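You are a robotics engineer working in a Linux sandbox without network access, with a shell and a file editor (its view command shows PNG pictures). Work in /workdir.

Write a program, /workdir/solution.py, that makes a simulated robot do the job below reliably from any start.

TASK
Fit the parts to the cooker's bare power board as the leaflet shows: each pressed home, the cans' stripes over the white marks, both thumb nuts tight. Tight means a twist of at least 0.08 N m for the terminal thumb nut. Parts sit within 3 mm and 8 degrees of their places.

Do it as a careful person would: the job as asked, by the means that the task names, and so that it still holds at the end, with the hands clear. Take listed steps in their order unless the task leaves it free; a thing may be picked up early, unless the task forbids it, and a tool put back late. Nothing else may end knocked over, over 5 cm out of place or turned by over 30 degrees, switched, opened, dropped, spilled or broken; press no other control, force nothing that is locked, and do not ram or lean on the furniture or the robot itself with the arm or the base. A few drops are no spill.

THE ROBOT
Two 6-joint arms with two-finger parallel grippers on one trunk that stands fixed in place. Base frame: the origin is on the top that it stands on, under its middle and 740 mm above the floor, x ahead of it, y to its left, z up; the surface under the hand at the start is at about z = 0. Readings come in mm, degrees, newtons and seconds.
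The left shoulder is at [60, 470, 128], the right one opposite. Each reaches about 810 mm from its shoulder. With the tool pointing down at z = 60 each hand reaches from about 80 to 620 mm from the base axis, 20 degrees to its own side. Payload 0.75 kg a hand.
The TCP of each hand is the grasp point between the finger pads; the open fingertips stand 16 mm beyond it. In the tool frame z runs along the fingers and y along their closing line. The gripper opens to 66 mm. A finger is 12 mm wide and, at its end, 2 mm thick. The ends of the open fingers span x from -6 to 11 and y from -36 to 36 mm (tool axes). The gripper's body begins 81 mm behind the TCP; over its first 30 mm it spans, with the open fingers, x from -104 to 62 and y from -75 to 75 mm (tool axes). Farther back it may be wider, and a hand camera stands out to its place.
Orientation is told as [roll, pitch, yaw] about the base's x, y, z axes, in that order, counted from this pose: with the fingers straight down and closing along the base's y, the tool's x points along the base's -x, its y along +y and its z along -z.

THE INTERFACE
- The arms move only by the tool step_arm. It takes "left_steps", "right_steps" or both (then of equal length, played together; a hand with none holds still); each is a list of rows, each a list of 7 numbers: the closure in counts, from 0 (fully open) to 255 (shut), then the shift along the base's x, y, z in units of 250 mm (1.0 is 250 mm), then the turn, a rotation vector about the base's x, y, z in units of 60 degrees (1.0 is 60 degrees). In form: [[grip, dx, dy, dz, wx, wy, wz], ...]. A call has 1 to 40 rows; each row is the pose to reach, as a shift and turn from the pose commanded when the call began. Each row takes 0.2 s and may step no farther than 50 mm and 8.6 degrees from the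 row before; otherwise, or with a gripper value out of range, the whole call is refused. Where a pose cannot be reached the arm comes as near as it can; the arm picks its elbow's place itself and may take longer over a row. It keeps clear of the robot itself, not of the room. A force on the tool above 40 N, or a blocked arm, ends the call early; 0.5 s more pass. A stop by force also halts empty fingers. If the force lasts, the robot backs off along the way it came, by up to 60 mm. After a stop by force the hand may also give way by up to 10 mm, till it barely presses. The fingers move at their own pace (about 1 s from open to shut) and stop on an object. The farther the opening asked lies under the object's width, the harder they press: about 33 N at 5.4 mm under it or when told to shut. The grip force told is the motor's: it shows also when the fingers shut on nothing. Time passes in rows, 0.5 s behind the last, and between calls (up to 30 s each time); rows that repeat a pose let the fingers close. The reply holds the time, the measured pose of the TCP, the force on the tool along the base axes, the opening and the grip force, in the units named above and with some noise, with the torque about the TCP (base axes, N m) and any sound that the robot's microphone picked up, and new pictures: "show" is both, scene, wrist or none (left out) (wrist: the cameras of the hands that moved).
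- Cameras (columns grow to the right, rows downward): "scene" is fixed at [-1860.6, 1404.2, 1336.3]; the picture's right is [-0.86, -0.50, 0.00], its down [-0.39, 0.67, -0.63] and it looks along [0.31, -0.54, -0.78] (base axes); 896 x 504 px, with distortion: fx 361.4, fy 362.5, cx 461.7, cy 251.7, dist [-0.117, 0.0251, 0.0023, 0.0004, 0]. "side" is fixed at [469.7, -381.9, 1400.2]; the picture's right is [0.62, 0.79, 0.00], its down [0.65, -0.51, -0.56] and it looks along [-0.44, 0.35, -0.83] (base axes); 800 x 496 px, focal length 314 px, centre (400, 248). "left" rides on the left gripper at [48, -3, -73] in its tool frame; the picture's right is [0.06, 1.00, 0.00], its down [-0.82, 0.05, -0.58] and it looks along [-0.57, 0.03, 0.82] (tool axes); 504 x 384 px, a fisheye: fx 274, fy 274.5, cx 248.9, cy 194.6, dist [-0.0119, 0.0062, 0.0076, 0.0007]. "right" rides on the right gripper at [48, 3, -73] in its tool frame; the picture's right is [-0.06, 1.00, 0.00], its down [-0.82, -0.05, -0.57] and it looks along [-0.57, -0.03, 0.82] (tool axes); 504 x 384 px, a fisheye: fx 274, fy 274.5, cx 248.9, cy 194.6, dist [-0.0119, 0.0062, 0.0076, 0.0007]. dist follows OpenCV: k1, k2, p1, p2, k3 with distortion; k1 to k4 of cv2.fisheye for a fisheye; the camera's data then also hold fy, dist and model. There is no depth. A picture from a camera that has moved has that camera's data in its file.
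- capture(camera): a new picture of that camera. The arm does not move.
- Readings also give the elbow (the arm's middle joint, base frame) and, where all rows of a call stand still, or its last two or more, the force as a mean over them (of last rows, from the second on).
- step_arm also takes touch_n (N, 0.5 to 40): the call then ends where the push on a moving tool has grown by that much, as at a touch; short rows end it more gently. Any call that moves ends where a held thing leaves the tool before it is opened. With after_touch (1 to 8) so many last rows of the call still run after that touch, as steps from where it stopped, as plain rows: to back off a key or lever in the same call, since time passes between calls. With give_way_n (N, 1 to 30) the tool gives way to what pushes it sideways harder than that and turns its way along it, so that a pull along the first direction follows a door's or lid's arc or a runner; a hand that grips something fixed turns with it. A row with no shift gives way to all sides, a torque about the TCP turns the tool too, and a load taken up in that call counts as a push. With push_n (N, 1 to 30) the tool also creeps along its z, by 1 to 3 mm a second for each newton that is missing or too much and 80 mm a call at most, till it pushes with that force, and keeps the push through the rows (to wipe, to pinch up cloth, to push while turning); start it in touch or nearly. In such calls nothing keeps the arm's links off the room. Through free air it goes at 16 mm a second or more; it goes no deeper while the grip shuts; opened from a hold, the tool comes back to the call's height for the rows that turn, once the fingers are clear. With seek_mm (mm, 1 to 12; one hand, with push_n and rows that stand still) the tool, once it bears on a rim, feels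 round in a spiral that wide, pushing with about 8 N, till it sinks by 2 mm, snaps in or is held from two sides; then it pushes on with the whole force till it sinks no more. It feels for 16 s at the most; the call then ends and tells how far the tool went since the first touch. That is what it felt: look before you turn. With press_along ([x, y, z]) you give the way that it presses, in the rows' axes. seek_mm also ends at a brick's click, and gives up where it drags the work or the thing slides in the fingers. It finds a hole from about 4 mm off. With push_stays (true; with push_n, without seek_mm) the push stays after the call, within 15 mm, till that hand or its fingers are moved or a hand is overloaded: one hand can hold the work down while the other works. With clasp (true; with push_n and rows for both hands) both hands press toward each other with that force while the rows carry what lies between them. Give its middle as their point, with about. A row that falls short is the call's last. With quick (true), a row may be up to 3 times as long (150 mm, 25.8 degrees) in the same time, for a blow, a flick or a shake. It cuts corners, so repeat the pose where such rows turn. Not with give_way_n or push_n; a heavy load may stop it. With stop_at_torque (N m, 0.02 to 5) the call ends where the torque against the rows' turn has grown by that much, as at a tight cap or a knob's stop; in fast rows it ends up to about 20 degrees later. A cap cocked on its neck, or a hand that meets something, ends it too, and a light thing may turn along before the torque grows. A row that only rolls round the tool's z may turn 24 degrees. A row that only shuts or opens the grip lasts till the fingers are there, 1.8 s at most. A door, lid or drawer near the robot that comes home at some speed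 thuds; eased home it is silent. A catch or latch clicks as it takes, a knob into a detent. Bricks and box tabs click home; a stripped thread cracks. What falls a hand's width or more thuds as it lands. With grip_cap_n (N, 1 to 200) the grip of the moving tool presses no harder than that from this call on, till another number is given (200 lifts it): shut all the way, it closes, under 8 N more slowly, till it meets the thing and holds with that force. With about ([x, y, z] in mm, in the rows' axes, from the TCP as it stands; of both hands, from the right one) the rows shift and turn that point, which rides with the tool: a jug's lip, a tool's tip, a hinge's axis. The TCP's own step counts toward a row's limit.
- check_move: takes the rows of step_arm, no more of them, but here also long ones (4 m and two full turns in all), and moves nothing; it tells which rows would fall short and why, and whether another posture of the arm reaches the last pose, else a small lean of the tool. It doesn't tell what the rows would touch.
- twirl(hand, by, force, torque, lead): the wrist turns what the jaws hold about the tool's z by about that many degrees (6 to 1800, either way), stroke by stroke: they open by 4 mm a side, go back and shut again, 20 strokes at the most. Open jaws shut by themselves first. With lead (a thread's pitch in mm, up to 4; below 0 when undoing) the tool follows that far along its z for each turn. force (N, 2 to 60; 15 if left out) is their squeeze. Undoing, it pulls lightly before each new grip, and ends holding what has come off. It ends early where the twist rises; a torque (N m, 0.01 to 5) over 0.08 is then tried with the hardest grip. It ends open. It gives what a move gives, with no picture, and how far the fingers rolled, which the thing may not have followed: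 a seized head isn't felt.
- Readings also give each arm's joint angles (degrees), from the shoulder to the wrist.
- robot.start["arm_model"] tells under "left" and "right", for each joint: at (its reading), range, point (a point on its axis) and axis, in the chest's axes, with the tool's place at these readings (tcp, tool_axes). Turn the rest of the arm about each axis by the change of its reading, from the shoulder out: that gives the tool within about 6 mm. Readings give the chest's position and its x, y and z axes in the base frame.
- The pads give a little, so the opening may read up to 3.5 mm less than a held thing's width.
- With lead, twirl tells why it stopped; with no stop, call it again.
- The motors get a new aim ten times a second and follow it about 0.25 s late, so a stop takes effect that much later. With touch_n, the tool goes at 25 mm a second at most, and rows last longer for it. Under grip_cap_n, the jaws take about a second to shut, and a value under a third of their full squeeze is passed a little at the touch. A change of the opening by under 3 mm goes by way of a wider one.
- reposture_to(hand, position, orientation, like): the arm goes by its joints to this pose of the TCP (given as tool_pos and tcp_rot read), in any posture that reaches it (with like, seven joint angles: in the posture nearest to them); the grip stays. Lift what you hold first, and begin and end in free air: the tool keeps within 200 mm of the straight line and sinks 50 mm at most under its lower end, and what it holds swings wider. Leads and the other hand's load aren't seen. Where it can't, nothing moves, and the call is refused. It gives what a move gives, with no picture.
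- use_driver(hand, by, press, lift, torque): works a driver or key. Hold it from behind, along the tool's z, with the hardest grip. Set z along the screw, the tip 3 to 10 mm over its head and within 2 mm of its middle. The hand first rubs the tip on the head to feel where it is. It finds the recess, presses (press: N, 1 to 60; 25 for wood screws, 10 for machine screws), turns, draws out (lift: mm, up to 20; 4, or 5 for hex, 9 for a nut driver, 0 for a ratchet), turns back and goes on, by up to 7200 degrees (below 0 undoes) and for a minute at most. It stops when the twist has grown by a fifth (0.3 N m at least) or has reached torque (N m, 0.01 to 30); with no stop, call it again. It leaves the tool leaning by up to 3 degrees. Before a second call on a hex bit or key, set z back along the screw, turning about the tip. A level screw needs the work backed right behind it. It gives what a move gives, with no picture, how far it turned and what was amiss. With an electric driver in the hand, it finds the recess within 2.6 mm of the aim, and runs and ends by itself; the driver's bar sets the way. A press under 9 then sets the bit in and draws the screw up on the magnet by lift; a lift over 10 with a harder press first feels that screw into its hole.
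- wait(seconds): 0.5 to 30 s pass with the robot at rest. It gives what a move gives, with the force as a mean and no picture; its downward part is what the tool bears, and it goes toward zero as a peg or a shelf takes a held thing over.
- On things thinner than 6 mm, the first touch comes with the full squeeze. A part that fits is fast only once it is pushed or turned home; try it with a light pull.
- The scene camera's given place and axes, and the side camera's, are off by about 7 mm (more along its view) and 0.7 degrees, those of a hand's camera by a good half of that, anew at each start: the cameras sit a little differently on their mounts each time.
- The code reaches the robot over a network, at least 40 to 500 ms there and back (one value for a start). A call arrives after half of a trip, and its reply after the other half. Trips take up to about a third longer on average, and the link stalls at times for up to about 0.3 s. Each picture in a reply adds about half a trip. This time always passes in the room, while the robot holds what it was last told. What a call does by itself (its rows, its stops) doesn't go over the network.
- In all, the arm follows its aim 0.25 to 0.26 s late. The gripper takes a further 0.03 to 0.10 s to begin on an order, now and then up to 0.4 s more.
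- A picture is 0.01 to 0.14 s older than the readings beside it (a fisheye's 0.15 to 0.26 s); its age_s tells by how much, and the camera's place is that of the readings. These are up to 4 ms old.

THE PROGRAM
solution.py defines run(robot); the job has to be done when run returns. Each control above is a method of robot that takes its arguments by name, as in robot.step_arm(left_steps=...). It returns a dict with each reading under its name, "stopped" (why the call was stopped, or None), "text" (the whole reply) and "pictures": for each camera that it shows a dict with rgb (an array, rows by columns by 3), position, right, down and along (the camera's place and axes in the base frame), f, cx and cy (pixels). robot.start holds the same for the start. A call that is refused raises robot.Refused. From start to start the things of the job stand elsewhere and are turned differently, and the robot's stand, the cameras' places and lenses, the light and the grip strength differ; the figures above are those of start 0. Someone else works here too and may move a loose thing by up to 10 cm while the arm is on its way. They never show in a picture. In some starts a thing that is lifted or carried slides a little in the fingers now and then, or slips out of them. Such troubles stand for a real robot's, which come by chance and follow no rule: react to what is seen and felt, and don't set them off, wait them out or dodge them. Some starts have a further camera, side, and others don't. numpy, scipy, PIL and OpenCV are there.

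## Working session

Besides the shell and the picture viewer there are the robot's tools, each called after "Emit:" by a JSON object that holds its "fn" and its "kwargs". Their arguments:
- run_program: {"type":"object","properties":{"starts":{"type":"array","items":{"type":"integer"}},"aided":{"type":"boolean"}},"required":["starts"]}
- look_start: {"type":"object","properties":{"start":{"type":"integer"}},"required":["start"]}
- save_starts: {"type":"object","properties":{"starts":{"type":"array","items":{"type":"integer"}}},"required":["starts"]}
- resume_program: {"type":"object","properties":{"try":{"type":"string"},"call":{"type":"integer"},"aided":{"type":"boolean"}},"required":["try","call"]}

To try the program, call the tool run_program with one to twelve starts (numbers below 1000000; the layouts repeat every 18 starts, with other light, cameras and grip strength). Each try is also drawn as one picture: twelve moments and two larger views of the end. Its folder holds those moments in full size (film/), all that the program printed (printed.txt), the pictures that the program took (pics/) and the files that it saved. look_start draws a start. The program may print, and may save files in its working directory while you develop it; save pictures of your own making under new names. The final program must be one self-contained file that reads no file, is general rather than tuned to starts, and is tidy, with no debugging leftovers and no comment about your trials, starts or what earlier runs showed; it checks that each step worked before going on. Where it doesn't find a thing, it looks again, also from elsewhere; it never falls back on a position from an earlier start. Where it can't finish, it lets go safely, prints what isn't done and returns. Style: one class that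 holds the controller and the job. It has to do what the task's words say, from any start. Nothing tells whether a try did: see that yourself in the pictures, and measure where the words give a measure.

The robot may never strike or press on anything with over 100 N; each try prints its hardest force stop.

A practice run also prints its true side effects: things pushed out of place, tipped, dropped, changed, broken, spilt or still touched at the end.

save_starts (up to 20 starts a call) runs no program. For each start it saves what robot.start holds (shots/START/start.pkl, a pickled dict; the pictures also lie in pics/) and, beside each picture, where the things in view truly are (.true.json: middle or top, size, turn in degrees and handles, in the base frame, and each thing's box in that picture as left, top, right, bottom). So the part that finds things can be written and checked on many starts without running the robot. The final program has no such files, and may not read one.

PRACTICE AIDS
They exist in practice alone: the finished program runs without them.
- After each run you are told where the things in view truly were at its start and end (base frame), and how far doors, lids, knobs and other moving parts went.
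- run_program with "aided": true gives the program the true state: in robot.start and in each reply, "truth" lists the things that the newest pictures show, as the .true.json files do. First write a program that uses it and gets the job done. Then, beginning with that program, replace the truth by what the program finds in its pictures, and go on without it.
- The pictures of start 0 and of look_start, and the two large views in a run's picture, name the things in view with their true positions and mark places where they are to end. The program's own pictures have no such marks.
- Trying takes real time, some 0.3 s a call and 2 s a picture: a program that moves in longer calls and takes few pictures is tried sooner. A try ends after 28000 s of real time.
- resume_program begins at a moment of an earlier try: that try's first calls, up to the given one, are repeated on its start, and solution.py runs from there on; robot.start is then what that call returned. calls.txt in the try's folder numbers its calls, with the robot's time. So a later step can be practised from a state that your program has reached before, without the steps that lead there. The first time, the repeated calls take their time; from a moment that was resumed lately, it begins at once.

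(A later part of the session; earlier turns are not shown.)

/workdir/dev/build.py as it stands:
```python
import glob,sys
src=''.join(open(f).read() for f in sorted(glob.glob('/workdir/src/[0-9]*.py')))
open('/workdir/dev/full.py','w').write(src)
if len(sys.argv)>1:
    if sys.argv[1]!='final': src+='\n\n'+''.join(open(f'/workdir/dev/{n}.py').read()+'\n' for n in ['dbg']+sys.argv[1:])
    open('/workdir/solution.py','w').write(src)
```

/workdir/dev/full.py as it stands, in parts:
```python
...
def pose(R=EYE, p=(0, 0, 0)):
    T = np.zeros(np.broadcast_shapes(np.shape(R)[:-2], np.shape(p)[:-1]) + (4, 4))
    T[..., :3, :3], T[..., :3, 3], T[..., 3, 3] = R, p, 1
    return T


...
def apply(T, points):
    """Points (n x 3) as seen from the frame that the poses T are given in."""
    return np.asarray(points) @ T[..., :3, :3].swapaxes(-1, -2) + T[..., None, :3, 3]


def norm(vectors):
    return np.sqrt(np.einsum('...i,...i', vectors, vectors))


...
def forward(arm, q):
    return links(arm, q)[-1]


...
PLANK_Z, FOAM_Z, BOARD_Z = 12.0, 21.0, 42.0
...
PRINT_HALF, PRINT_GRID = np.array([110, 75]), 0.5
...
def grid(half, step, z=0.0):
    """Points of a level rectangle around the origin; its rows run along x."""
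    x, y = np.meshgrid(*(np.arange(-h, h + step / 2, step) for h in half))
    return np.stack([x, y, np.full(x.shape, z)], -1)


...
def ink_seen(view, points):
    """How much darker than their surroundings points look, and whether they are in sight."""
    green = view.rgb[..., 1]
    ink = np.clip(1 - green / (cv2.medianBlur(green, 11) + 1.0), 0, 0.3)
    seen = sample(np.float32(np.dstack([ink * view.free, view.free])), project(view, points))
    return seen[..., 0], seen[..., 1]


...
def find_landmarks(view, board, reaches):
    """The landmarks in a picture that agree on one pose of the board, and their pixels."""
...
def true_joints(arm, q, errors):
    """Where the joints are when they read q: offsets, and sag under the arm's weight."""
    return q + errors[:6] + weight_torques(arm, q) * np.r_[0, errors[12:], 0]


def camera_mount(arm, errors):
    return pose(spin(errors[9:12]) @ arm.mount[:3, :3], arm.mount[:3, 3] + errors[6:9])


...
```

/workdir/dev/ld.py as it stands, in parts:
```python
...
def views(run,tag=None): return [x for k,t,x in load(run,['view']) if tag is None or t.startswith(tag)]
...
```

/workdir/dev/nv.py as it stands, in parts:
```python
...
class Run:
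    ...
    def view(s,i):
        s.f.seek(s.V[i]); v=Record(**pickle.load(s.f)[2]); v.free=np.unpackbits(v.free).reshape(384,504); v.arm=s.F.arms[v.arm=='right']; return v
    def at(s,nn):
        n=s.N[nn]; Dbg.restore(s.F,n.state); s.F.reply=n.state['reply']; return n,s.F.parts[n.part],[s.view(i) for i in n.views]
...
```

View /workdir/start0/pics/000_left.png

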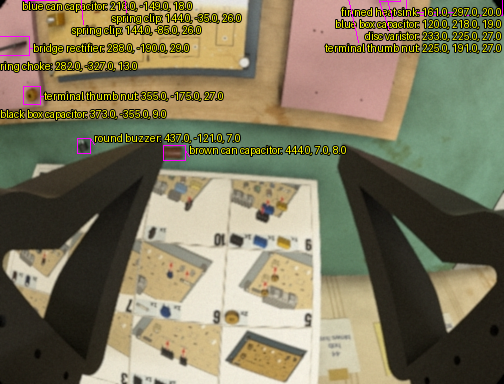

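```bash
cd /workdir/dev; cat mock.py e0.py e5.py e6.py; ls ../runs/016_start28 ../runs/016_start28/film; grep -v '^  ' ../runs/016_start33/log.txt | cut -c1-200 | head -150
```

```text
# offline smoke test: kinematic robot, crude renderer
import os,sys; os.environ['OPENBLAS_NUM_THREADS']='1'
exec(compile(open('/workdir/dev/full.py').read(),'/workdir/dev/full.py','exec')); exec(compile(open('/workdir/dev/dbg.py').read(),'/workdir/dev/dbg.py','exec'))
st,SC=pickle.load(open('/workdir/dev/scenes.pkl','rb'))
FRICTION=FRICTION*0; COMPLIANCE=COMPLIANCE*0.01
class Mock:
    class Refused(Exception): pass
    def __init__(s,n):
        s.start=dict(st); s.F=BoardFitter(s); s.sc=SC[n]; s.F.board=s.F.plank=s.sc.board; s.t=0
        s.A={a.name:a for a in s.F.arms}
        for a in s.F.arms: a.aim=s.F.read_joints(a); a.op=66.; a.h=None
        for p,T in zip(s.F.parts,s.sc.poses): p.pose=T
    def q(s,a): return a.aim+DROOP*weight_torques(a,a.aim+DROOP*weight_torques(a,a.aim))
    def pic(s,a):
        v=Record(lens=a.lens,pose=forward(a,s.q(a))@a.mount); px=np.stack(np.meshgrid(np.arange(0,504,4)+1.5,np.arange(0,384,4)+1.5),-1); im=np.zeros((96,126,3),np.uint8)+np.uint8(MAT_COLOUR)
        for z,c in ((12,'wood'),(21,'foam'),(42,'board')): im[abs(s.F.ground(on_level(v,px,z))[...,2]-z)<1.5]=PAINTS[c][0]
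        im=cv2.resize(im,(504,384)); tri=[]; C=[c[0] for c in PAINTS.values()]
        for p in s.F.parts:
            for k,so in enumerate(p.kind.solids):
                P=apply(p.pose,so.hull.points)[so.hull.simplices]; N=so.hull.equations[:,:3]@p.pose[:3,:3].T; d=P.mean(1)-v.pose[:3,3]; ok=((N*d).sum(1)<0)&(unit(d)@v.pose[:3,2]>.5)&(norm(d)<260)
                tri+=[(-r,np.int32(u*16),(np.array(C[so.paint])*(.75+.3*n@(.3,.5,.8))).tolist()) for r,u,n in zip(norm(d[ok]),project(v,P[ok]),N[ok])]
        for _,u,c in sorted(tri,key=lambda t:t[0]): cv2.fillConvexPoly(im,u,c,8,4)
        return dict(rgb=im)
    def reply(s,shown=(),heard=None):
        o=dict(stopped=None,text='',clock=s.t,pictures={a.name:s.pic(a) for a in shown},heard=heard)
        for h,a in s.A.items():
            q=s.q(a); T=forward(a,q); o.update({h+'_tool_pos':T[:3,3],h+'_tcp_rot':Rotation.from_matrix(T[:3,:3]@DOWN).as_euler('xyz',degrees=True),h+'_joint angles':np.insert(q,2,0),h+'_opening':a.op,h+'_wrist_force':[0,0,0],h+'_ft_torque':[0,0,0],h+'_grip_force':0})
        return o
    def carry(s,a):
        if a.h: a.h.pose=forward(a,s.q(a))@a.rel
    def reposture_to(s,hand,position,orientation,like): s.A[hand].aim=np.delete(like,2); s.carry(s.A[hand]); return s.reply()
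    def twirl(s,hand,**k):
        a=s.A[hand]; p=min(s.F.parts,key=lambda p:norm(p.pose[:3,3]-forward(a,s.q(a))[:3,3])); p.pose=s.F.board@p.place; a.h=None; a.op=24
        o=s.reply(); o['text']='twirl: the twist rose to 0.15 N m'; return o
    def step_arm(s,show='none',**k):
        h='left' if 'left_steps' in k else 'right'; a=s.A[h]; rows=np.array(k[h+'_steps']); T=forward(a,a.aim); r=rows[-1]; s.t+=.2*len(rows)+.8; heard=None
        d=np.diff(np.vstack([np.zeros(7),rows]),axis=0); assert norm(d[:,1:4]).max()<.2 and norm(d[:,4:]).max()*60<8.6 and len(rows)<=40
        a.aim=backward(a,pose(spin(r[4:]*60)@T[:3,:3],T[:3,3]+r[1:4]*250)); assert np.isfinite(a.aim).all(); s.carry(a); op=66*(1-r[0]/255); T=forward(a,s.q(a))
        if op>1: a.h=None; a.op=op
        elif not a.h:
            p=min(s.F.parts,key=lambda p:norm(apply(p.pose,p.kind.points)-apply(T,[PAD])).min()); a.rel=inverse(T)@p.pose; P=apply(a.rel,p.kind.points[p.kind.points[:,2]>-.1]); w=np.ptp(P[:,1])
            if P[:,2].min()<16 and norm(P-PAD).min()<20 and w<a.op+2: a.h=p; a.op=min(p.kind.grips,key=lambda g:abs(g.width-w+1)).width-1.2
            else: a.op=0
        if a.h:
            o=inverse(s.F.board@a.h.place)@a.h.pose
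            if norm(o[:2,3])<3 and o[2,3]<0: heard='snap'
        return s.reply([a]*(show=='wrist'),heard)
if __name__=='__main__':
  for n in eval(sys.argv[1]):
    os.makedirs(f'/workdir/runs/m_start{n}',exist_ok=True); os.chdir(f'/workdir/runs/m_start{n}'); M=Mock(n); F=Dbg(M); F.board=F.plank=M.sc.board; F.leaflet=M.sc.leaflet
    for a in F.arms: a.gain=np.ones(3); a.palette=palette(a.gain); F.resync(a); 
    for a in F.arms: F.park(a)
    for p,T in zip(F.parts,M.sc.poses): p.pose=T
    if len(sys.argv)>3:
        def true(kind,T): return min((p.pose for p in M.F.parts if p.kind is kind),key=lambda P:norm(P[:3,3]-T[:3,3])).copy()
        refine=lambda P,kind,T,*a,**k: true(kind,T); best_pose=lambda P,kind,S,*a: (true(kind,S[0]),50,50); likeness=lambda *a:(50,.7); patch_of=lambda *a,**k:0; F.starts=lambda *a:[]; Mock.pic=lambda s,a:dict(rgb=np.zeros((384,504,3),np.uint8)); F.dump=lambda *a:0
    for i in eval(sys.argv[2]): F.fit(F.parts[i])
def run(robot): Dbg(robot).run()
def run(robot):
    F = Dbg(robot); F.prepare()
    for p in F.parts[:9]: F.fit(p)
def run(robot):
    F, i = resume(robot, '016_start33', 154); part = F.parts[i]; arm = F.arms[1]
    top = part.pose[:3, 3].copy(); top[Z] = 61.5 + 16
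    q = backward(arm, pose(turn(Z, bearing(top - arm.shoulder)) @ DOWN, top)); s = arm.sense[5]; q[5] = -150 * s; tool = forward(arm, q)
    F.set_opening(arm, 24); F.go(arm, shift(z=25) @ tool); F.creep(arm, tool, 0.4)
    def tq(n=3):
        out = []
        for _ in range(n): F.play(arm, [arm.aim] * 3); out.append(F.read(arm, 'ft_torque')[Z])
        return np.round(out, 2).tolist()
    base = arm.aim.copy()
    for k, cap in enumerate([15] * 9 + [22, 22, 200, 200]):
        op = F.set_opening(arm, 0, grip_cap_n=cap); a = base.copy(); a[5] = 150 * s
        start = forward(arm, arm.aim); P = forward(arm, np.linspace(arm.aim, a, 39)[1:]); T = []; st = None
        for j in range(3):
            start = forward(arm, arm.aim); Q = np.linspace(arm.aim, arm.aim + [0, 0, 0, 0, 0, 100 * s], 14)[1:]; P = forward(arm, Q)
            rows = np.c_[np.full(13, arm.grip), np.zeros((13, 3)), spin_vector(P[:, :3, :3] @ start[:3, :3].T) / 60]
            o = F.call('step_arm', right_steps=rows.tolist(), stop_at_torque=0.1); arm.aim = Q[-1]; T.append(F.read(arm, 'ft_torque')[Z])
            if o['stopped']: st = o['stopped']; break
        t = tq(); q5 = F.joints(arm)[5]; off = F.tool(arm)[:3, 3] - top
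        if st: b = base.copy(); b[5] = F.fine_joints(arm)[5]; F.resync(arm, b)
        F.set_opening(arm, 24); F.play(arm, [base], show='wrist'); v = F.view(arm)
        F.log('S', k, cap, op, np.round(T, 2).tolist(), t, 'q5 %.0f' % q5, off, st, [(t['centre'], t['yaw']) for t in v.truth if 'nut' in t['name'] and t['centre'][2] > 45 or 'holder' in t['name']], F.sounds)
../runs/016_start28:
calls.txt
film
film.png
log.pkl
log.txt
pics
printed.txt
solution.py

../runs/016_start28/film:
00_0s.png
01_59s.png
02_107s.png
03_204s.png
04_289s.png
05_453s.png
06_630s.png
07_911s.png
08_1066s.png
09_1323s.png
10_1550s.png
11_1823s.png
n1 #45 ==== rectifier  t=148 real=207
n2 #48 inspect at[287.5 -192.9 30.8] up[0.0 -0.0 1.0] TRUE[0.4 2.9 1.7] tilt 0 score=111.91 share=0.73 lead=3.97
n3 #52 inspect at[287.3 -192.7 31.2] up[0.0 -0.0 1.0] TRUE[0.6 2.7 1.3] tilt 0 score=107.39 share=0.64 lead=4.39
n4 #52 misfit  beside=127.55 above=-21.77 turned=1.14
n5 #52 chain R 0.2 (w30 t0 p[0.0 0.0 11.0]) picktilt 1 
n6 #54 pregrasp d[-0.4 -0.0 -0.4] r[-0.2 -0.0 0.4] TRUE[0.6 3.1 1.7] tilt 0 share=0.68 opening=44.00 room=[6.0 6.0 6.0 6.0]
n7 #59 take  off=[-0.4 0.1 -0.4] opening=28.90 width=30.00
n8 #61 feel d[-0.1 -0.4 -0.7] r[-0.4 -0.1 -0.4] TRUE[0.1 3.1 1.4] tilt 0 best=0 score=116.84 share=0.75
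n9 #61 chain R 0.2 (w30 t0 p[0.1 -0.0 12.2]) 
n10 #62 feel d[-0.1 -0.4 -0.7] r[0.6 -0.0 -0.0] TRUE[-1.0 2.7 3.2] tilt 2 best=0 score=23.77 share=0.75
n11 #62 anchor  n=18 median=[-0.2 -0.7 0.0] spread=[0.1 0.2 0.0]
n12 #66 feel d[0.0 -2.6 0.5] r[-16.1 -0.1 -0.2] TRUE[-4.1 2.6 2.2] tilt 1 best=6 score=25.82 share=0.58
n13 #66 chain R 1.6 (w30 t16 p[0.1 2.6 13.1]) 
n14 #71 examine d[-1.1 4.4 2.2] r[-1.4 31.0 -176.9] TRUE[1.4 2.2 -0.3] tilt 56 score=132.55 lead=71.29 share=0.71
n15 #71 chain R 0.6 (w30 t4 p[-0.1 1.1 11.7]) 
n16 #74 feel d[0.2 1.2 -0.4] r[4.1 -0.0 -0.3] TRUE[1.0 2.1 1.7] tilt 3 best=0 score=36.52 share=0.77
n17 #74 anchor  n=14 median=[-0.4 0.0 0.0] spread=[0.2 0.2 0.0]
n18 #77 feel d[-0.1 0.4 -0.6] r[-0.2 0.0 0.1] TRUE[2.0 2.7 2.3] tilt 2 best=0 score=36.57 share=0.75
n19 #77 anchor  n=11 median=[0.1 -0.2 0.0] spread=[0.1 0.4 0.0]
n20 #82 hover d[-0.6 -0.2 8.1] r[0.0 0.3 0.0] 
n21 #83 push  force=3 off=[0.7 0.5 4.3] sounds= F=[-0.6 -0.3 9.0]
n22 #84 push  force=9 off=[0.8 0.6 4.2] sounds= F=[-3.0 -3.4 12.1]
n23 #85 push  force=15 off=[0.7 0.6 4.1] sounds= F=[0.0 2.1 18.8]
n24 #86 push  force=20 off=[0.6 0.6 4.0] sounds= F=[3.5 6.7 25.1]
n25 #87 push  force=25 off=[0.7 0.7 3.9] sounds= F=[0.1 0.5 25.3]
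n26 #88 eased  off=[0.4 0.6 4.4]
n27 #93 inspect at[271.3 -68.1 43.7] up[0.0 -1.0 -0.0] TRUE[0.3 3.3 1.2] tilt 90 score=157.12 share=0.73 lead=44.23
n28 #93 misfit  beside=9.94 above=2.03 turned=92.22
n29 #93 chain RL 17.1 (w30 t90 p[0.0 0.0 4.5]) (w5 t15 p[0.0 0.0 17.5]) picktilt 2 
n30 #95 pregrasp d[-0.1 0.3 1.0] r[-0.2 0.1 -0.0] TRUE[1.2 3.7 1.6] tilt 90 share=0.71 opening=44.00 room=[-0.7 -0.7 -0.8 -0.8]
n31 #108 take  off=[-0.3 0.3 -2.5] opening=28.90 width=30.00
n32 #110 feel d[-0.4 0.9 -0.3] r[-4.3 -0.0 0.2] TRUE[-0.1 3.2 1.5] tilt 90 best=0 score=206.74 share=0.74
n33 #110 chain RL 10.7 (w30 t94 p[0.4 -2.9 4.3]) (w5 t15 p[0.0 0.0 17.5]) 
n34 #115 examine d[0.5 -2.2 -1.9] r[6.7 2.0 1.7] TRUE[-0.4 4.3 1.0] tilt 31 score=30.95 lead=11.68 share=0.64
n35 #124 take  off=[0.0 1.0 0.3] opening=3.70 width=5.00
n36 #127 feel d[1.6 0.3 1.0] r[-0.0 -0.1 1.1] TRUE[-1.6 3.8 2.2] tilt 31 best=0 score=33.28 share=0.58
n37 #127 chain L 1.1 (w5 t15 p[-1.5 -0.2 16.2]) 
n38 #129 feel d[0.2 0.0 -0.1] r[0.3 0.2 0.4] TRUE[1.2 4.9 1.5] tilt 2 best=0 score=30.49 share=0.61
n39 #129 anchor  n=8 median=[-1.1 -0.4 0.0] spread=[0.2 0.1 0.0]
n40 #134 feel d[0.1 0.0 -0.2] r[0.1 0.1 -0.1] TRUE[1.4 4.8 1.6] tilt 2 best=0 score=27.17 share=0.55
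n41 #134 anchor  n=10 median=[-1.4 -0.6 0.0] spread=[0.3 1.1 0.0]
n42 #139 hover d[0.7 -1.8 9.5] r[-0.0 -0.1 0.1] 
n43 #140 push  force=3 off=[0.9 -0.1 5.0] sounds= F=[2.2 -2.2 6.3]
n44 #141 push  force=9 off=[0.8 -0.4 3.9] sounds= F=[4.7 -8.1 10.1]
n45 #142 push  force=15 off=[0.8 -0.4 2.6] sounds= F=[4.7 -9.1 11.6]
n46 #143 push  force=20 off=[0.8 -0.4 -1.1] sounds=snap F=[-2.0 0.9 10.6]
n47 #144 eased  off=[0.5 -0.6 -1.0]
n48 #150 inspect at[292.1 -64.9 52.7] up[0.0 0.0 1.0] TRUE[-0.2 3.0 0.8] tilt 2 score=48.47 share=0.75 lead=3.37
n49 #153 inspect at[291.9 -64.5 52.8] up[0.0 0.0 1.0] TRUE[-0.1 2.6 0.7] tilt 2 score=13.08 share=0.64 lead=3.39
n50 #153 misfit  beside=0.50 above=-0.18 turned=2.80
n51 #153 ==== transistor  t=457 real=602
n52 #157 inspect at[105.3 129.3 5.9] up[-0.3 -0.9 -0.2] TRUE[76.1 -379.2 22.2] tilt 0 score=50.53 share=0.31 lead=4.63
n53 #161 inspect at[104.0 130.6 2.2] up[0.0 -1.0 -0.1] TRUE[77.5 -380.7 26.5] tilt 0 score=16.89 share=0.23 lead=1.71
n54 #185 inspect at[104.9 128.7 6.0] up[-0.3 -0.9 -0.1] TRUE[76.5 -378.7 22.4] tilt 0 score=50.64 share=0.33 lead=3.31
n55 #189 inspect at[103.6 129.3 2.9] up[0.1 1.0 0.1] TRUE[77.9 -379.5 26.6] tilt 0 score=21.48 share=0.30 lead=4.81
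n56 #210 inspect at[105.3 128.9 5.8] up[-0.0 -1.0 -0.2] TRUE[76.1 -378.9 22.5] tilt 0 score=54.42 share=0.32 lead=1.43
n57 #214 inspect at[104.4 130.5 1.8] up[-0.1 1.0 0.0] TRUE[70.1 -380.8 27.3] tilt 0 score=19.65 share=0.25 lead=1.71
n58 #235 inspect at[98.4 127.3 10.5] up[0.3 -1.0 0.0] TRUE[76.1 -377.4 18.6] tilt 0 score=43.35 share=0.32 lead=0.93
n59 #238 inspect at[102.9 129.0 8.6] up[-0.7 0.6 -0.4] TRUE[71.9 -379.0 19.1] tilt 0 score=20.69 share=0.27 lead=1.30
n60 #258 inspect at[182.1 -348.2 5.5] up[1.0 -0.2 -0.0] TRUE[-6.5 95.7 23.4] tilt 0 score=54.99 share=0.46 lead=0.88
n61 #261 inspect at[181.7 -347.8 6.5] up[-1.0 0.1 -0.0] TRUE[-6.1 95.3 22.4] tilt 0 score=63.40 share=0.49 lead=4.68
n62 #261 misfit  beside=331.00 above=-35.23 turned=98.42
n63 #261 chain RL 10.9 (w5 t105 p[0.0 0.0 4.5]) (w16 t0 p[0.0 0.0 17.5]) picktilt 14 
n64 #263 pregrasp d[0.0 0.2 1.0] r[1.3 -0.1 0.0] share=0.38 opening=19.00 room=[3.6 3.6 3.5 3.4]
! #269 r pick/creep stopped in row 5 (right hand): the force on the tool passed its limit at 46 N (the readings are from after the stop); the commanded pose is now the measured one
n65 #273 TROUBLE  why=the fingers missed the transistor
n66 #276 inspect at[181.4 -347.3 8.8] up[0.8 -0.5 -0.4] TRUE[-4.7 94.3 19.0] tilt 0 score=49.53 share=0.43 lead=0.23
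n67 #279 inspect at[182.5 -346.6 7.8] up[-0.9 -0.3 -0.1] TRUE[-1.8 98.8 20.8] tilt 0 score=46.20 share=0.43 lead=1.32
n68 #279 misfit  beside=348.77 above=-32.70 turned=113.62
n69 #279 chain RL 13.8 (w5 t75 p[-3.0 0.0 4.5]) (w5 t15 p[0.0 0.0 17.5]) picktilt 28 
n70 #282 pregrasp d[0.1 -0.3 1.0] r[-1.2 -0.3 -0.1] TRUE[-2.9 98.4 20.9] tilt 0 share=0.39 opening=19.00 room=[4.0 4.0 4.0 4.0]
! #284 r pick/creep stopped in row 5 (right hand): the force on the tool passed its limit at 50 N (the readings are from after the stop); the commanded pose is now the measured one
n71 #288 TROUBLE  why=the fingers missed the transistor
n72 #291 inspect at[184.6 -347.5 5.1] up[-0.8 -0.6 -0.1] TRUE[-4.2 100.1 23.8] tilt 0 score=57.85 share=0.51 lead=2.32
n73 #294 inspect at[182.7 -346.0 8.3] up[-0.9 -0.5 -0.1] TRUE[-2.6 98.7 20.3] tilt 0 score=49.83 share=0.44 lead=4.68
n74 #294 misfit  beside=349.21 above=-32.49 turned=111.95
n75 #294 chain RL 13.2 (w5 t90 p[-3.0 0.0 4.5]) (w5 t0 p[3.0 0.0 17.5]) picktilt 29 
n76 #296 pregrasp d[-0.1 0.7 -1.5] r[3.2 1.6 0.4] share=0.46 opening=15.00 room=[5.5 5.5 4.9 3.9]
! #298 r pick/creep stopped in row 4 (right hand): the force on the tool passed its limit at 47 N (the readings are from after the stop); the commanded pose is now the measured one
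n77 #302 TROUBLE  why=the fingers missed the transistor
n78 #305 inspect at[183.5 -345.5 7.2] up[1.0 0.3 0.0] TRUE[-3.1 98.1 21.9] tilt 0 score=59.86 share=0.49 lead=14.40
n79 #305 misfit  beside=348.28 above=-34.86 turned=102.94
n80 #305 chain R 22.5 (w5 t60 p[3.0 0.0 11.0]) picktilt 33 
n81 #307 pregrasp d[0.2 -1.3 0.2] r[-0.2 -0.1 -0.2] share=0.57 opening=10.00 room=[1.4 2.0 0.4 -0.4]
! #310 r pick/creep stopped in row 5 (right hand): the force on the tool passed its limit at 43 N (the readings are from after the stop); the commanded pose is now the measured one
n82 #314 TROUBLE  why=the fingers missed the transistor
FAILED transistor
n83 #314 ==== heat sink  t=1008 real=1322
n84 #318 inspect at[106.3 151.6 21.4] up[-0.2 0.1 1.0] TRUE[-2.0 0.9 1.9] tilt 15 score=494.01 share=0.83 lead=124.81
n85 #318 misfit  beside=281.47 above=-32.13 turned=95.56
n86 #318 chain L 4.7 (w30 t15 p[-5.5 0.0 20.5]) picktilt 7 
n87 #320 pregrasp d[0.9 -0.4 0.2] r[0.2 -0.2 0.2] TRUE[-1.1 0.4 2.0] tilt 15 share=0.82 opening=44.00 room=[2.2 1.3 3.7 5.6]
n88 #325 take  off=[-0.4 0.0 0.1] opening=28.90 width=30.00
n89 #327 feel d[0.7 -0.3 0.5] r[0.3 1.0 0.2] TRUE[-0.0 0.5 1.3] tilt 16 best=0 score=509.39 share=0.76
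n90 #327 chain L 2.8 (w30 t16 p[-5.9 0.4 19.8]) 
n91 #328 feel d[-0.5 0.1 0.3] r[-0.2 -0.0 0.3] TRUE[1.3 4.1 -0.7] tilt 1 best=0 score=364.77 share=0.64
n92 #328 anchor  n=11 median=[-1.1 -0.8 0.0] spread=[0.2 0.8 0.0]
n93 #332 feel d[-0.0 -0.2 0.1] r[-0.3 -0.3 -0.2] TRUE[1.4 4.2 -0.3] tilt 0 best=0 score=370.04 share=0.65
n94 #332 anchor  n=9 median=[-1.2 -1.0 0.0] spread=[0.2 0.1 0.0]
n95 #338 hover d[0.8 -0.8 8.1] r[-0.1 0.3 -0.1] 
n96 #339 push  force=3 off=[0.4 -0.6 4.0] sounds= F=[1.7 -2.7 9.2]
n97 #340 push  force=9 off=[0.4 -0.6 3.9] sounds= F=[1.0 -1.1 11.2]
n98 #341 push  force=15 off=[0.3 -0.5 3.7] sounds= F=[4.7 -6.0 18.3]
n99 #342 push  force=20 off=[0.2 -0.4 3.6] sounds= F=[3.2 -6.6 18.9]
n100 #343 push  force=25 off=[0.4 -0.1 3.7] sounds= F=[3.7 -6.0 25.0]
n101 #344 eased  off=[0.2 -0.7 6.1]
n102 #350 inspect at[310.1 -47.2 53.1] up[0.0 0.0 1.0] TRUE[-0.1 2.2 2.4] tilt 0 score=461.62 share=0.81 lead=112.75
n103 #350 misfit  beside=0.38 above=-0.84 turned=0.27
n104 #350 ==== clip  t=1101 real=1436
n105 #353 inspect at[144.2 -86.8 24.9] up[-0.0 0.0 1.0] TRUE[-0.2 1.8 1.1] tilt 0 score=17.44 share=0.61 lead=inf
n106 #353 misfit  beside=150.94 above=-35.31 turned=0.33
n107 #353 chain R 0.6 (w12 t0 p[0.0 0.0 13.0]) picktilt 0 
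n108 #355 pregrasp d[-0.1 0.1 -0.1] r[0.0 0.1 0.6] TRUE[-0.3 1.7 1.2] tilt 0 share=0.70 opening=26.00 room=[5.1 4.1 6.0 6.0]
n109 #364 take  off=[-0.4 0.0 -0.4] opening=11.20 width=12.00
n110 #366 feel d[0.2 -0.8 -0.6] r[-0.0 0.6 -0.5] TRUE[0.9 1.4 1.6] tilt 1 best=0 score=14.72 share=0.66
n111 #366 chain R 0.5 (w12 t1 p[-0.6 0.8 14.0]) 
n112 #367 feel d[0.2 -0.1 0.0] r[-0.0 0.4 -0.2] TRUE[0.9 1.5 2.2] tilt 0 best=0 score=9.70 share=0.68
n113 #367 anchor  n=8 median=[-0.6 -0.5 0.0] spread=[0.9 0.6 0.0]
n114 #370 feel d[0.3 0.1 0.2] r[0.0 0.4 -0.3] TRUE[0.7 1.9 1.2] tilt 1 best=0 score=7.89 share=0.70
n115 #370 anchor  n=7 median=[-0.0 -0.3 0.0] spread=[0.4 0.8 0.0]
n116 #374 hover d[0.4 -0.2 14.2] r[-0.1 -0.1 -0.0] 
n117 #375 push  force=3 off=[-0.4 0.1 0.4] sounds= F=[2.4 4.8 5.4]
n118 #376 push  force=9 off=[-1.2 0.3 -1.8] sounds=snap, snap F=[1.8 3.6 13.0]
! #377 r insert/press heard: pop
n119 #377 eased  off=[-1.1 0.3 -1.6]
n120 #382 inspect at[293.2 -65.8 60.1] up[-0.0 -0.0 1.0] TRUE[0.8 2.8 -0.1] tilt 0 score=10.87 share=0.56 lead=inf
n121 #382 misfit  beside=0.77 above=-0.11 turned=0.26
n122 #382 ==== clip  t=1176 real=1522
n123 #385 inspect at[144.4 -36.8 24.7] up[0.0 0.0 1.0] TRUE[-0.4 1.8 1.3] tilt 0 score=13.09 share=0.53 lead=inf
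n124 #385 misfit  beside=149.58 above=-35.48 turned=0.31
n125 #385 chain L 0.6 (w12 t0 p[0.0 0.0 13.0]) picktilt 0 
n126 #388 pregrasp d[-1.0 -1.2 -0.2] r[0.0 -0.0 0.1] TRUE[0.8 0.7 1.5] tilt 0 share=0.60 opening=26.00 room=[4.8 3.8 6.0 6.0]
n127 #395 take  off=[-0.3 -0.4 -1.0] opening=11.20 width=12.00
n128 #397 feel d[1.9 0.7 0.1] r[0.1 -0.9 -0.1] TRUE[-0.1 3.4 2.0] tilt 1 best=0 score=10.71 share=0.57
n129 #397 chain L 0.8 (w12 t1 p[-1.6 -0.7 13.9]) 
n130 #399 feel d[-0.6 -0.1 -0.3] r[0.0 0.1 0.0] TRUE[1.7 1.8 1.5] tilt 2 best=0 score=14.51 share=0.60
n131 #399 anchor  n=11 median=[-0.5 -0.5 0.0] spread=[1.6 1.3 0.0]
n132 #404 feel d[0.1 -0.1 -0.0] r[0.0 1.1 0.1] TRUE[1.0 2.0 0.8] tilt 2 best=0 score=11.00 share=0.65
n133 #404 anchor  n=10 median=[-0.7 -0.5 0.0] spread=[1.3 0.4 0.0]
n134 #409 hover d[-0.2 0.5 16.2] r[-0.1 0.1 -0.1] 
n135 #410 push  force=3 off=[-0.0 1.4 0.2] sounds= F=[3.4 -7.1 3.3]
! #411 l insert/press/push heard: snap, pop
n136 #411 push  force=9 off=[-0.3 1.5 -0.9] sounds=snap, pop F=[-7.0 14.4 -0.2]
n137 #412 eased  off=[-0.5 1.6 -0.8]
n138 #418 inspect at[293.4 -25.7 59.3] up[0.0 -0.0 1.0] TRUE[0.6 2.7 0.7] tilt 0 score=21.84 share=0.62 lead=inf
n139 #418 misfit  beside=0.53 above=-0.89 turned=0.21
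n140 #418 ==== nut  t=1268 real=1626
n141 #421 inspect at[229.7 -210.8 26.3] up[0.0 0.0 1.0] TRUE[1.3 2.8 0.7] tilt 0 score=95.01 share=0.81 lead=0.27
n142 #421 misfit  beside=114.20 above=-35.19 turned=9.08
n143 #421 chain R 0.2 (w16 t0 p[0.0 0.0 7.0]) picktilt 1 
```

```bash
cd /workdir/runs; for d in 012_* 013_* 016_*; do echo -n "$d: "; stat -c '%w | %y' $d/solution.py | cut -c12-19,49-58 | tr '\n' ' '; stat -c '%y' $d/log.pkl | cut -c12-19 | tr '\n' ' '; stat -c '%y' $d/film.png | cut -c12-19 | tr '\n' ' '; wc -l < $d/calls.txt | tr '\n' ' '; ls $d/pics | wc -l; done; df -h /workdir | tail -1; du -sh /workdir/runs; nproc; grep -v '^  ' 016_start33/log.txt | cut -c1-200 | sed -n '150,260p'
```

```text
012_start23: 22:47:24 22:47:24. 22:54:34 00:00:00 91 162
012_start24: 22:48:24 22:48:24. 22:57:14 00:00:00 111 214
012_start25: 22:47:25 22:47:25. 22:54:51 00:00:00 90 162
012_start26: 22:48:25 22:48:25. 22:55:13 00:00:00 85 160
012_start27: 22:47:27 22:47:27. 22:56:34 00:00:00 110 214
012_start28: 22:47:31 22:47:31. 22:54:33 00:00:00 83 160
012_start29: 22:48:26 22:48:26. 22:54:51 00:00:00 78 152
012_start30: 22:48:29 22:48:29. 22:56:52 00:00:00 114 204
013_start31: 22:58:44 22:58:44. 23:06:29 00:00:00 118 176
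013_start32: 22:58:45 22:58:45. 23:06:22 00:00:00 111 174
013_start33: 22:58:45 22:58:45. 23:07:22 00:00:00 112 214
013_start34: 22:58:44 22:58:44. 23:05:55 00:00:00 107 178
013_start35: 22:59:24 22:59:24. 23:05:29 00:00:00 83 160
013_start36: 22:59:26 22:59:26. 23:07:05 00:00:00 109 214
013_start37: 22:59:25 22:59:25. 23:06:09 00:00:00 84 156
016_start28: 00:29:34 00:29:34. 01:12:46 00:00:00 744 474
016_start33: 00:29:34 00:29:34. 01:09:48 00:00:00 569 536
/dev/vda        252G  4.9G   77G   7% /
3.0G	/workdir/runs
2
n143 #421 chain R 0.2 (w16 t0 p[0.0 0.0 7.0]) picktilt 1 
n144 #423 pregrasp d[-0.1 -0.3 0.2] r[-0.0 -0.1 -0.0] TRUE[11.0 403.7 0.5] tilt 0 share=0.79 opening=30.00 room=[3.3 3.4 3.3 3.3]
n145 #427 take  off=[-0.2 -0.5 -0.1] opening=14.30 width=16.00
n146 #429 feel d[-0.2 -0.3 0.2] r[0.2 0.1 -0.6] TRUE[11.4 403.7 -46.3] tilt 0 best=0 score=72.22 share=0.84
n147 #429 chain R 0.2 (w16 t0 p[0.3 0.1 6.9]) 
n148 #430 feel d[-0.1 0.0 0.1] r[0.1 0.1 -0.3] TRUE[0.5 2.7 0.0] tilt 0 best=0 score=29.11 share=0.86
n149 #430 anchor  n=2 median=[-0.3 -0.2 0.0] spread=[0.0 0.1 0.0]
n150 #434 feel d[-0.1 0.1 0.1] r[-0.0 -0.0 -0.1] TRUE[0.0 2.8 -0.3] tilt 0 best=0 score=24.55 share=0.82
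n151 #434 anchor  n=3 median=[-0.2 -0.1 0.0] spread=[0.3 0.2 0.0]
n152 #436 hover d[-0.1 -0.2 10.1] r[-0.1 -0.1 -0.0] 
n153 #437 nut  off=[0.1 0.1 5.4]
n154 #443 inspect at[270.7 -104.2 65.5] up[0.0 0.0 1.0] TRUE[0.3 2.2 0.5] tilt 0 score=33.79 share=0.72 lead=0.13
n155 #443 misfit  beside=0.14 above=4.04 turned=2.58
! #449 r <module>/tighten fingers rolled: 229.0 | strokes: 5
n156 #449 twirl  off=[-0.7 -1.1 -1.7] q=[59.4 17.8 95.7 1.6 67.3 148.9]
! #450 r <module>/tighten fingers rolled: 206.0 | strokes: 4 | stopped: it has come off its thread and is still held
n157 #450 twirl  off=[0.5 2.8 -17.0] q=[59.0 20.3 95.0 2.6 66.6 165.8]
n158 #456 inspect at[270.7 -104.4 64.7] up[-0.0 0.0 1.0] TRUE[0.3 2.4 1.3] tilt 0 score=22.72 share=0.72 lead=0.05
n159 #456 ==== nut  t=1502 real=1924
n160 #460 inspect at[243.3 190.1 26.5] up[0.0 -0.0 1.0] TRUE[-2.3 2.9 0.5] tilt 0 score=82.37 share=0.70 lead=0.21
n161 #460 misfit  beside=295.38 above=-35.02 turned=12.46
n162 #460 chain L 1.0 (w16 t15 p[0.0 0.0 7.0]) picktilt 14 
n163 #462 pregrasp d[0.3 -0.0 0.2] r[0.1 0.0 -0.0] TRUE[-2.4 2.6 0.3] tilt 0 share=0.80 opening=30.00 room=[2.4 2.4 2.4 2.4]
n164 #472 take  off=[-0.3 -0.7 -0.7] opening=15.00 width=16.00
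n165 #474 feel d[0.2 0.5 0.1] r[0.3 -0.0 0.0] TRUE[-2.4 2.8 -0.3] tilt 0 best=0 score=81.36 share=0.95
n166 #474 chain L 0.7 (w16 t15 p[-0.2 -0.4 7.6]) 
n167 #475 feel d[0.0 -0.0 -0.2] r[-0.6 -0.0 -0.0] TRUE[1.8 1.9 -0.3] tilt 1 best=0 score=66.08 share=0.87
n168 #475 anchor  n=7 median=[-1.6 2.2 0.0] spread=[1.6 0.5 0.0]
n169 #479 feel d[0.0 -0.1 0.1] r[-0.0 -0.0 -0.1] TRUE[1.6 1.8 0.2] tilt 1 best=0 score=45.03 share=0.83
n170 #479 anchor  n=7 median=[-1.0 0.8 0.0] spread=[0.7 0.4 0.0]
n171 #488 hover d[0.6 -0.3 13.7] r[0.3 -0.4 -0.1] 
n172 #489 nut  off=[0.8 0.2 9.5]
n173 #496 inspect at[219.1 -103.9 65.5] up[0.0 0.0 1.0] TRUE[-0.1 1.9 0.5] tilt 0 score=31.53 share=0.72 lead=0.14
n174 #496 misfit  beside=0.57 above=4.05 turned=1.11
! #503 r <module>/tighten fingers rolled: 153.0 | strokes: 5 | stopped: the arm has no room for the strokes
n175 #503 twirl  off=[1.4 -2.5 -0.5] q=[66.1 13.2 102.3 0.2 64.5 126.7]
! #504 r <module>/tighten fingers rolled: 258.0 | strokes: 4 | stopped: the twist at the wrist rose to the torque asked for
n176 #504 twirl  off=[-2.0 1.2 -17.5] q=[66.4 15.3 102.9 0.9 62.4 100.3]
n177 #510 inspect at[219.0 -104.0 65.7] up[-0.0 -0.0 1.0] TRUE[0.0 2.0 0.3] tilt 0 score=21.09 share=0.73 lead=0.03
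n178 #510 ==== varistor  t=1741 real=2214
n179 #514 inspect at[235.7 221.9 29.0] up[-0.0 0.0 1.0] TRUE[-2.8 3.1 1.5] tilt 0 score=44.82 share=0.67 lead=6.67
n180 #514 misfit  beside=212.78 above=-21.57 turned=4.39
n181 #514 chain L 0.2 (w16 t0 p[0.0 0.0 9.5]) picktilt 2 
n182 #516 pregrasp d[-1.3 0.6 0.1] r[-0.3 0.0 0.6] TRUE[-3.5 1.8 1.3] tilt 0 share=0.67 opening=30.00 room=[5.7 5.8 5.7 5.7]
n183 #520 take  off=[-0.0 0.4 0.9] opening=14.60 width=16.00
n184 #522 feel d[0.5 -0.4 0.6] r[-2.9 -0.1 0.2] TRUE[-2.5 2.1 0.8] tilt 3 best=0 score=46.59 share=0.75
n185 #522 chain L 0.5 (w16 t3 p[-0.5 0.4 8.0]) 
n186 #523 feel d[0.2 -0.2 0.3] r[-0.6 -0.1 0.1] TRUE[0.9 1.8 0.3] tilt 3 best=0 score=44.56 share=0.82
n187 #523 anchor  n=14 median=[0.0 0.5 0.0] spread=[0.1 0.3 0.0]
n188 #525 feel d[-0.0 -0.2 0.3] r[0.1 -0.1 0.1] TRUE[0.2 1.4 0.1] tilt 3 best=0 score=36.66 share=0.80
n189 #525 anchor  n=12 median=[0.2 0.8 0.0] spread=[0.1 0.2 0.0]
n190 #529 hover d[0.8 -0.3 8.4] r[0.0 0.1 -0.1] 
n191 #530 push  force=3 off=[0.5 -0.8 5.4] sounds= F=[1.5 -2.9 12.0]
n192 #531 push  force=9 off=[0.6 -0.5 3.7] sounds= F=[1.3 -2.6 13.1]
n193 #532 push  force=15 off=[0.4 -0.1 -0.1] sounds=snap F=[1.4 -2.5 15.8]
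n194 #533 eased  off=[0.3 -0.1 0.0]
n195 #538 inspect at[210.5 10.7 52.1] up[0.0 0.0 1.0] TRUE[0.6 2.1 -0.6] tilt 3 score=47.09 share=0.74 lead=8.94
n196 #538 misfit  beside=0.57 above=1.47 turned=2.81
n197 #538 ==== fuse  t=1819 real=2322
n198 #541 inspect at[143.5 34.3 24.9] up[0.0 0.0 1.0] score=24.70 share=0.72 lead=inf
n199 #541 misfit  beside=70.25 above=-27.03 turned=0.06
n200 #541 chain L 0.2 (w6 t0 p[0.0 0.0 4.5]) picktilt 0 
n201 #543 pregrasp d[-0.0 0.5 -0.3] r[-0.0 0.1 -0.3] share=0.79 opening=20.20 room=[2.9 2.9 3.2 4.4]
n202 #553 take  off=[0.1 0.0 0.3] opening=5.10 width=6.20
n203 #555 feel d[-0.0 -0.1 -0.2] r[0.0 0.1 0.2] best=0 score=2.65 share=0.65
n204 #555 chain L 0.1 (w6 t0 p[-0.1 0.1 4.4]) 
n205 #556 feel d[-0.0 -0.1 0.0] r[0.0 0.2 -0.2] best=0 score=5.96 share=0.69
n206 #556 anchor  n=6 median=[1.0 1.1 0.0] spread=[0.2 0.1 0.0]
n207 #558 feel d[-0.1 0.0 0.3] r[0.0 -0.4 0.1] best=0 score=6.36 share=0.73
n208 #558 anchor  n=4 median=[1.7 0.5 0.0] spread=[0.4 0.1 0.0]
n209 #560 hover d[-0.5 2.0 8.5] r[0.0 -0.1 0.1] 
n210 #561 push  force=3 off=[-0.8 -1.1 0.9] sounds= F=[-0.1 -2.4 8.0]
n211 #562 push  force=9 off=[-0.6 -0.3 -0.6] sounds= F=[-1.7 1.7 8.2]
n212 #563 push  force=15 off=[-0.8 0.1 -3.0] sounds=snap F=[1.3 -3.1 13.6]
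n213 #564 eased  off=[-0.9 0.2 -3.0]
n214 #569 inspect at[211.3 55.7 49.9] up[-0.0 0.0 1.0] TRUE[-0.3 1.3 -0.9] tilt 15 score=14.90 share=0.82 lead=inf
n215 #569 misfit  beside=1.15 above=-2.10 turned=0.39
```

```bash
cd /workdir/dev; grep -n '^S ' ../runs/018_start33/log.txt | cut -c1-220; cat > t_tr.py <<'E'
from nv import *
R=Run('16:28'); n,p,_=R.at(1); F=R.F
tot=0;w=1e-3; ims=[]
for i in range(40):
    v=R.view(i); v.mount=camera_mount(v.arm,v.arm.errors); v.pose=forward(v.arm,true_joints(v.arm,v.q,v.arm.errors))@v.mount
    m,px,b=find_landmarks(v,F.board,(3,1.5))
    if len(m)>=10:
        P=apply(b,grid(PRINT_HALF,PRINT_GRID,BOARD_Z)); a,s=ink_seen(v,P); k=s/norm(P-v.pose[:3,3])**3*1e6; tot=tot+a*k; w=w+k
T=tot/w
a=np.uint8(255-np.clip(T/0.2,0,1)*255)[::-1]
ids=[n.views[0] for n in R.N.values() if n.what=='feel']
v=R.view(ids[-1]); v2=R.view(ids[-6])
im=np.vstack([cv2.resize(cv2.cvtColor(a,8),(1008,688)),np.hstack([v.rgb,v2.rgb])[...,::-1]])
cv2.imwrite('/tmp/o.png',im)
E
python3 build.py; timeout 200 python3 t_tr.py
```

```text
17:S 0 15 14.3 [0.07, 0.11, 0.0] [-0.03, 0.0, 0.01] q5 150 [-0.5  0.4  0.4] None [([271.0, -102.0, 66.0], -155.0), ([263.0, -15.0, 38.0], -90.0)] 
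29:S 1 15 15.0 [0.08, 0.07, 0.08] [0.07, 0.03, 0.04] q5 150 [-0.3  0.9  0.8] None [([271.0, -102.0, 65.0], -95.0), ([263.0, -15.0, 38.0], -90.0)] 
41:S 2 15 15.0 [0.03, 0.07, 0.07] [0.06, 0.07, 0.09] q5 150 [-0.3  0.1  1.5] None [([271.0, -102.0, 65.0], -23.0), ([263.0, -15.0, 38.0], -90.0)] 
53:S 3 15 15.0 [0.07, -0.01, 0.08] [0.07, 0.06, 0.02] q5 150 [-0.3  0.5  1.3] None [([271.0, -102.0, 64.0], 36.0), ([263.0, -15.0, 38.0], -90.0)] 
65:S 4 15 15.0 [0.11, 0.02, 0.03] [0.01, -0.02, 0.0] q5 150 [-0.3  0.2  1.6] None [([271.0, -102.0, 63.0], 111.0), ([263.0, -15.0, 38.0], -90.0)] 
77:S 5 15 15.0 [0.03, 0.02, -0.02] [-0.02, -0.01, 0.0] q5 150 [-0.4  0.5  1.8] None [([271.0, -102.0, 63.0], 170.0), ([263.0, -15.0, 38.0], -90.0)] 
89:S 6 15 15.3 [0.05, 0.07, 0.05] [0.05, -0.01, -0.03] q5 150 [-0.2  0.7  2. ] None [([271.0, -102.0, 62.0], -115.0), ([263.0, -15.0, 38.0], -90.0)] 
103:S 7 15 15.0 [0.06, 0.17, 0.0] [0.03, 0.03, 0.01] q5 121 [-7.5  7.6  3. ] stopped in row 12 (right hand): the held thing left the tool; the commanded pose is now the measured one [([271.0, -102.0, 62.0], 89.0), ([263.
114:S 8 15 14.6 [-0.07] [-0.03, 0.03, -0.01] q5 -137 [0.8 0.3 2.8] stopped in row 4 (right hand): the torque grew by the amount asked; the commanded pose is now the measured one [([271.0, -102.0, 62.0], 89.0), ([263.0, -
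125:S 9 22 14.3 [-0.03] [-0.05, -0.06, -0.02] q5 -94 [ 9.  -3.7  3.5] stopped in row 8 (right hand): the held thing left the tool; the commanded pose is now the measured one [([271.0, -102.0, 62.0], 89.0), ([263.0, -15.0
136:S 10 22 13.9 [0.0] [0.02, -0.02, -0.01] q5 -106 [ 9.3 -2.1  3.6] stopped in row 8 (right hand): the held thing left the tool; the commanded pose is now the measured one [([271.0, -102.0, 62.0], 89.0), ([263.0, -15.0,
147:S 11 200 13.9 [-0.05] [-0.07, -0.04, -0.09] q5 -122 [ 6.3 -0.   3.9] stopped in row 5 (right hand): the held thing left the tool; the commanded pose is now the measured one [([267.0, -103.0, 62.0], 88.0), ([261.0, -1
159:S 12 200 0.0 [-0.01, 0.02, -0.01] [0.01, 0.06, 0.01] q5 150 [ 2.8 -0.7  3.6] None [([262.0, -105.0, 62.0], 86.0), ([258.0, -18.0, 38.0], -93.0)] 
```

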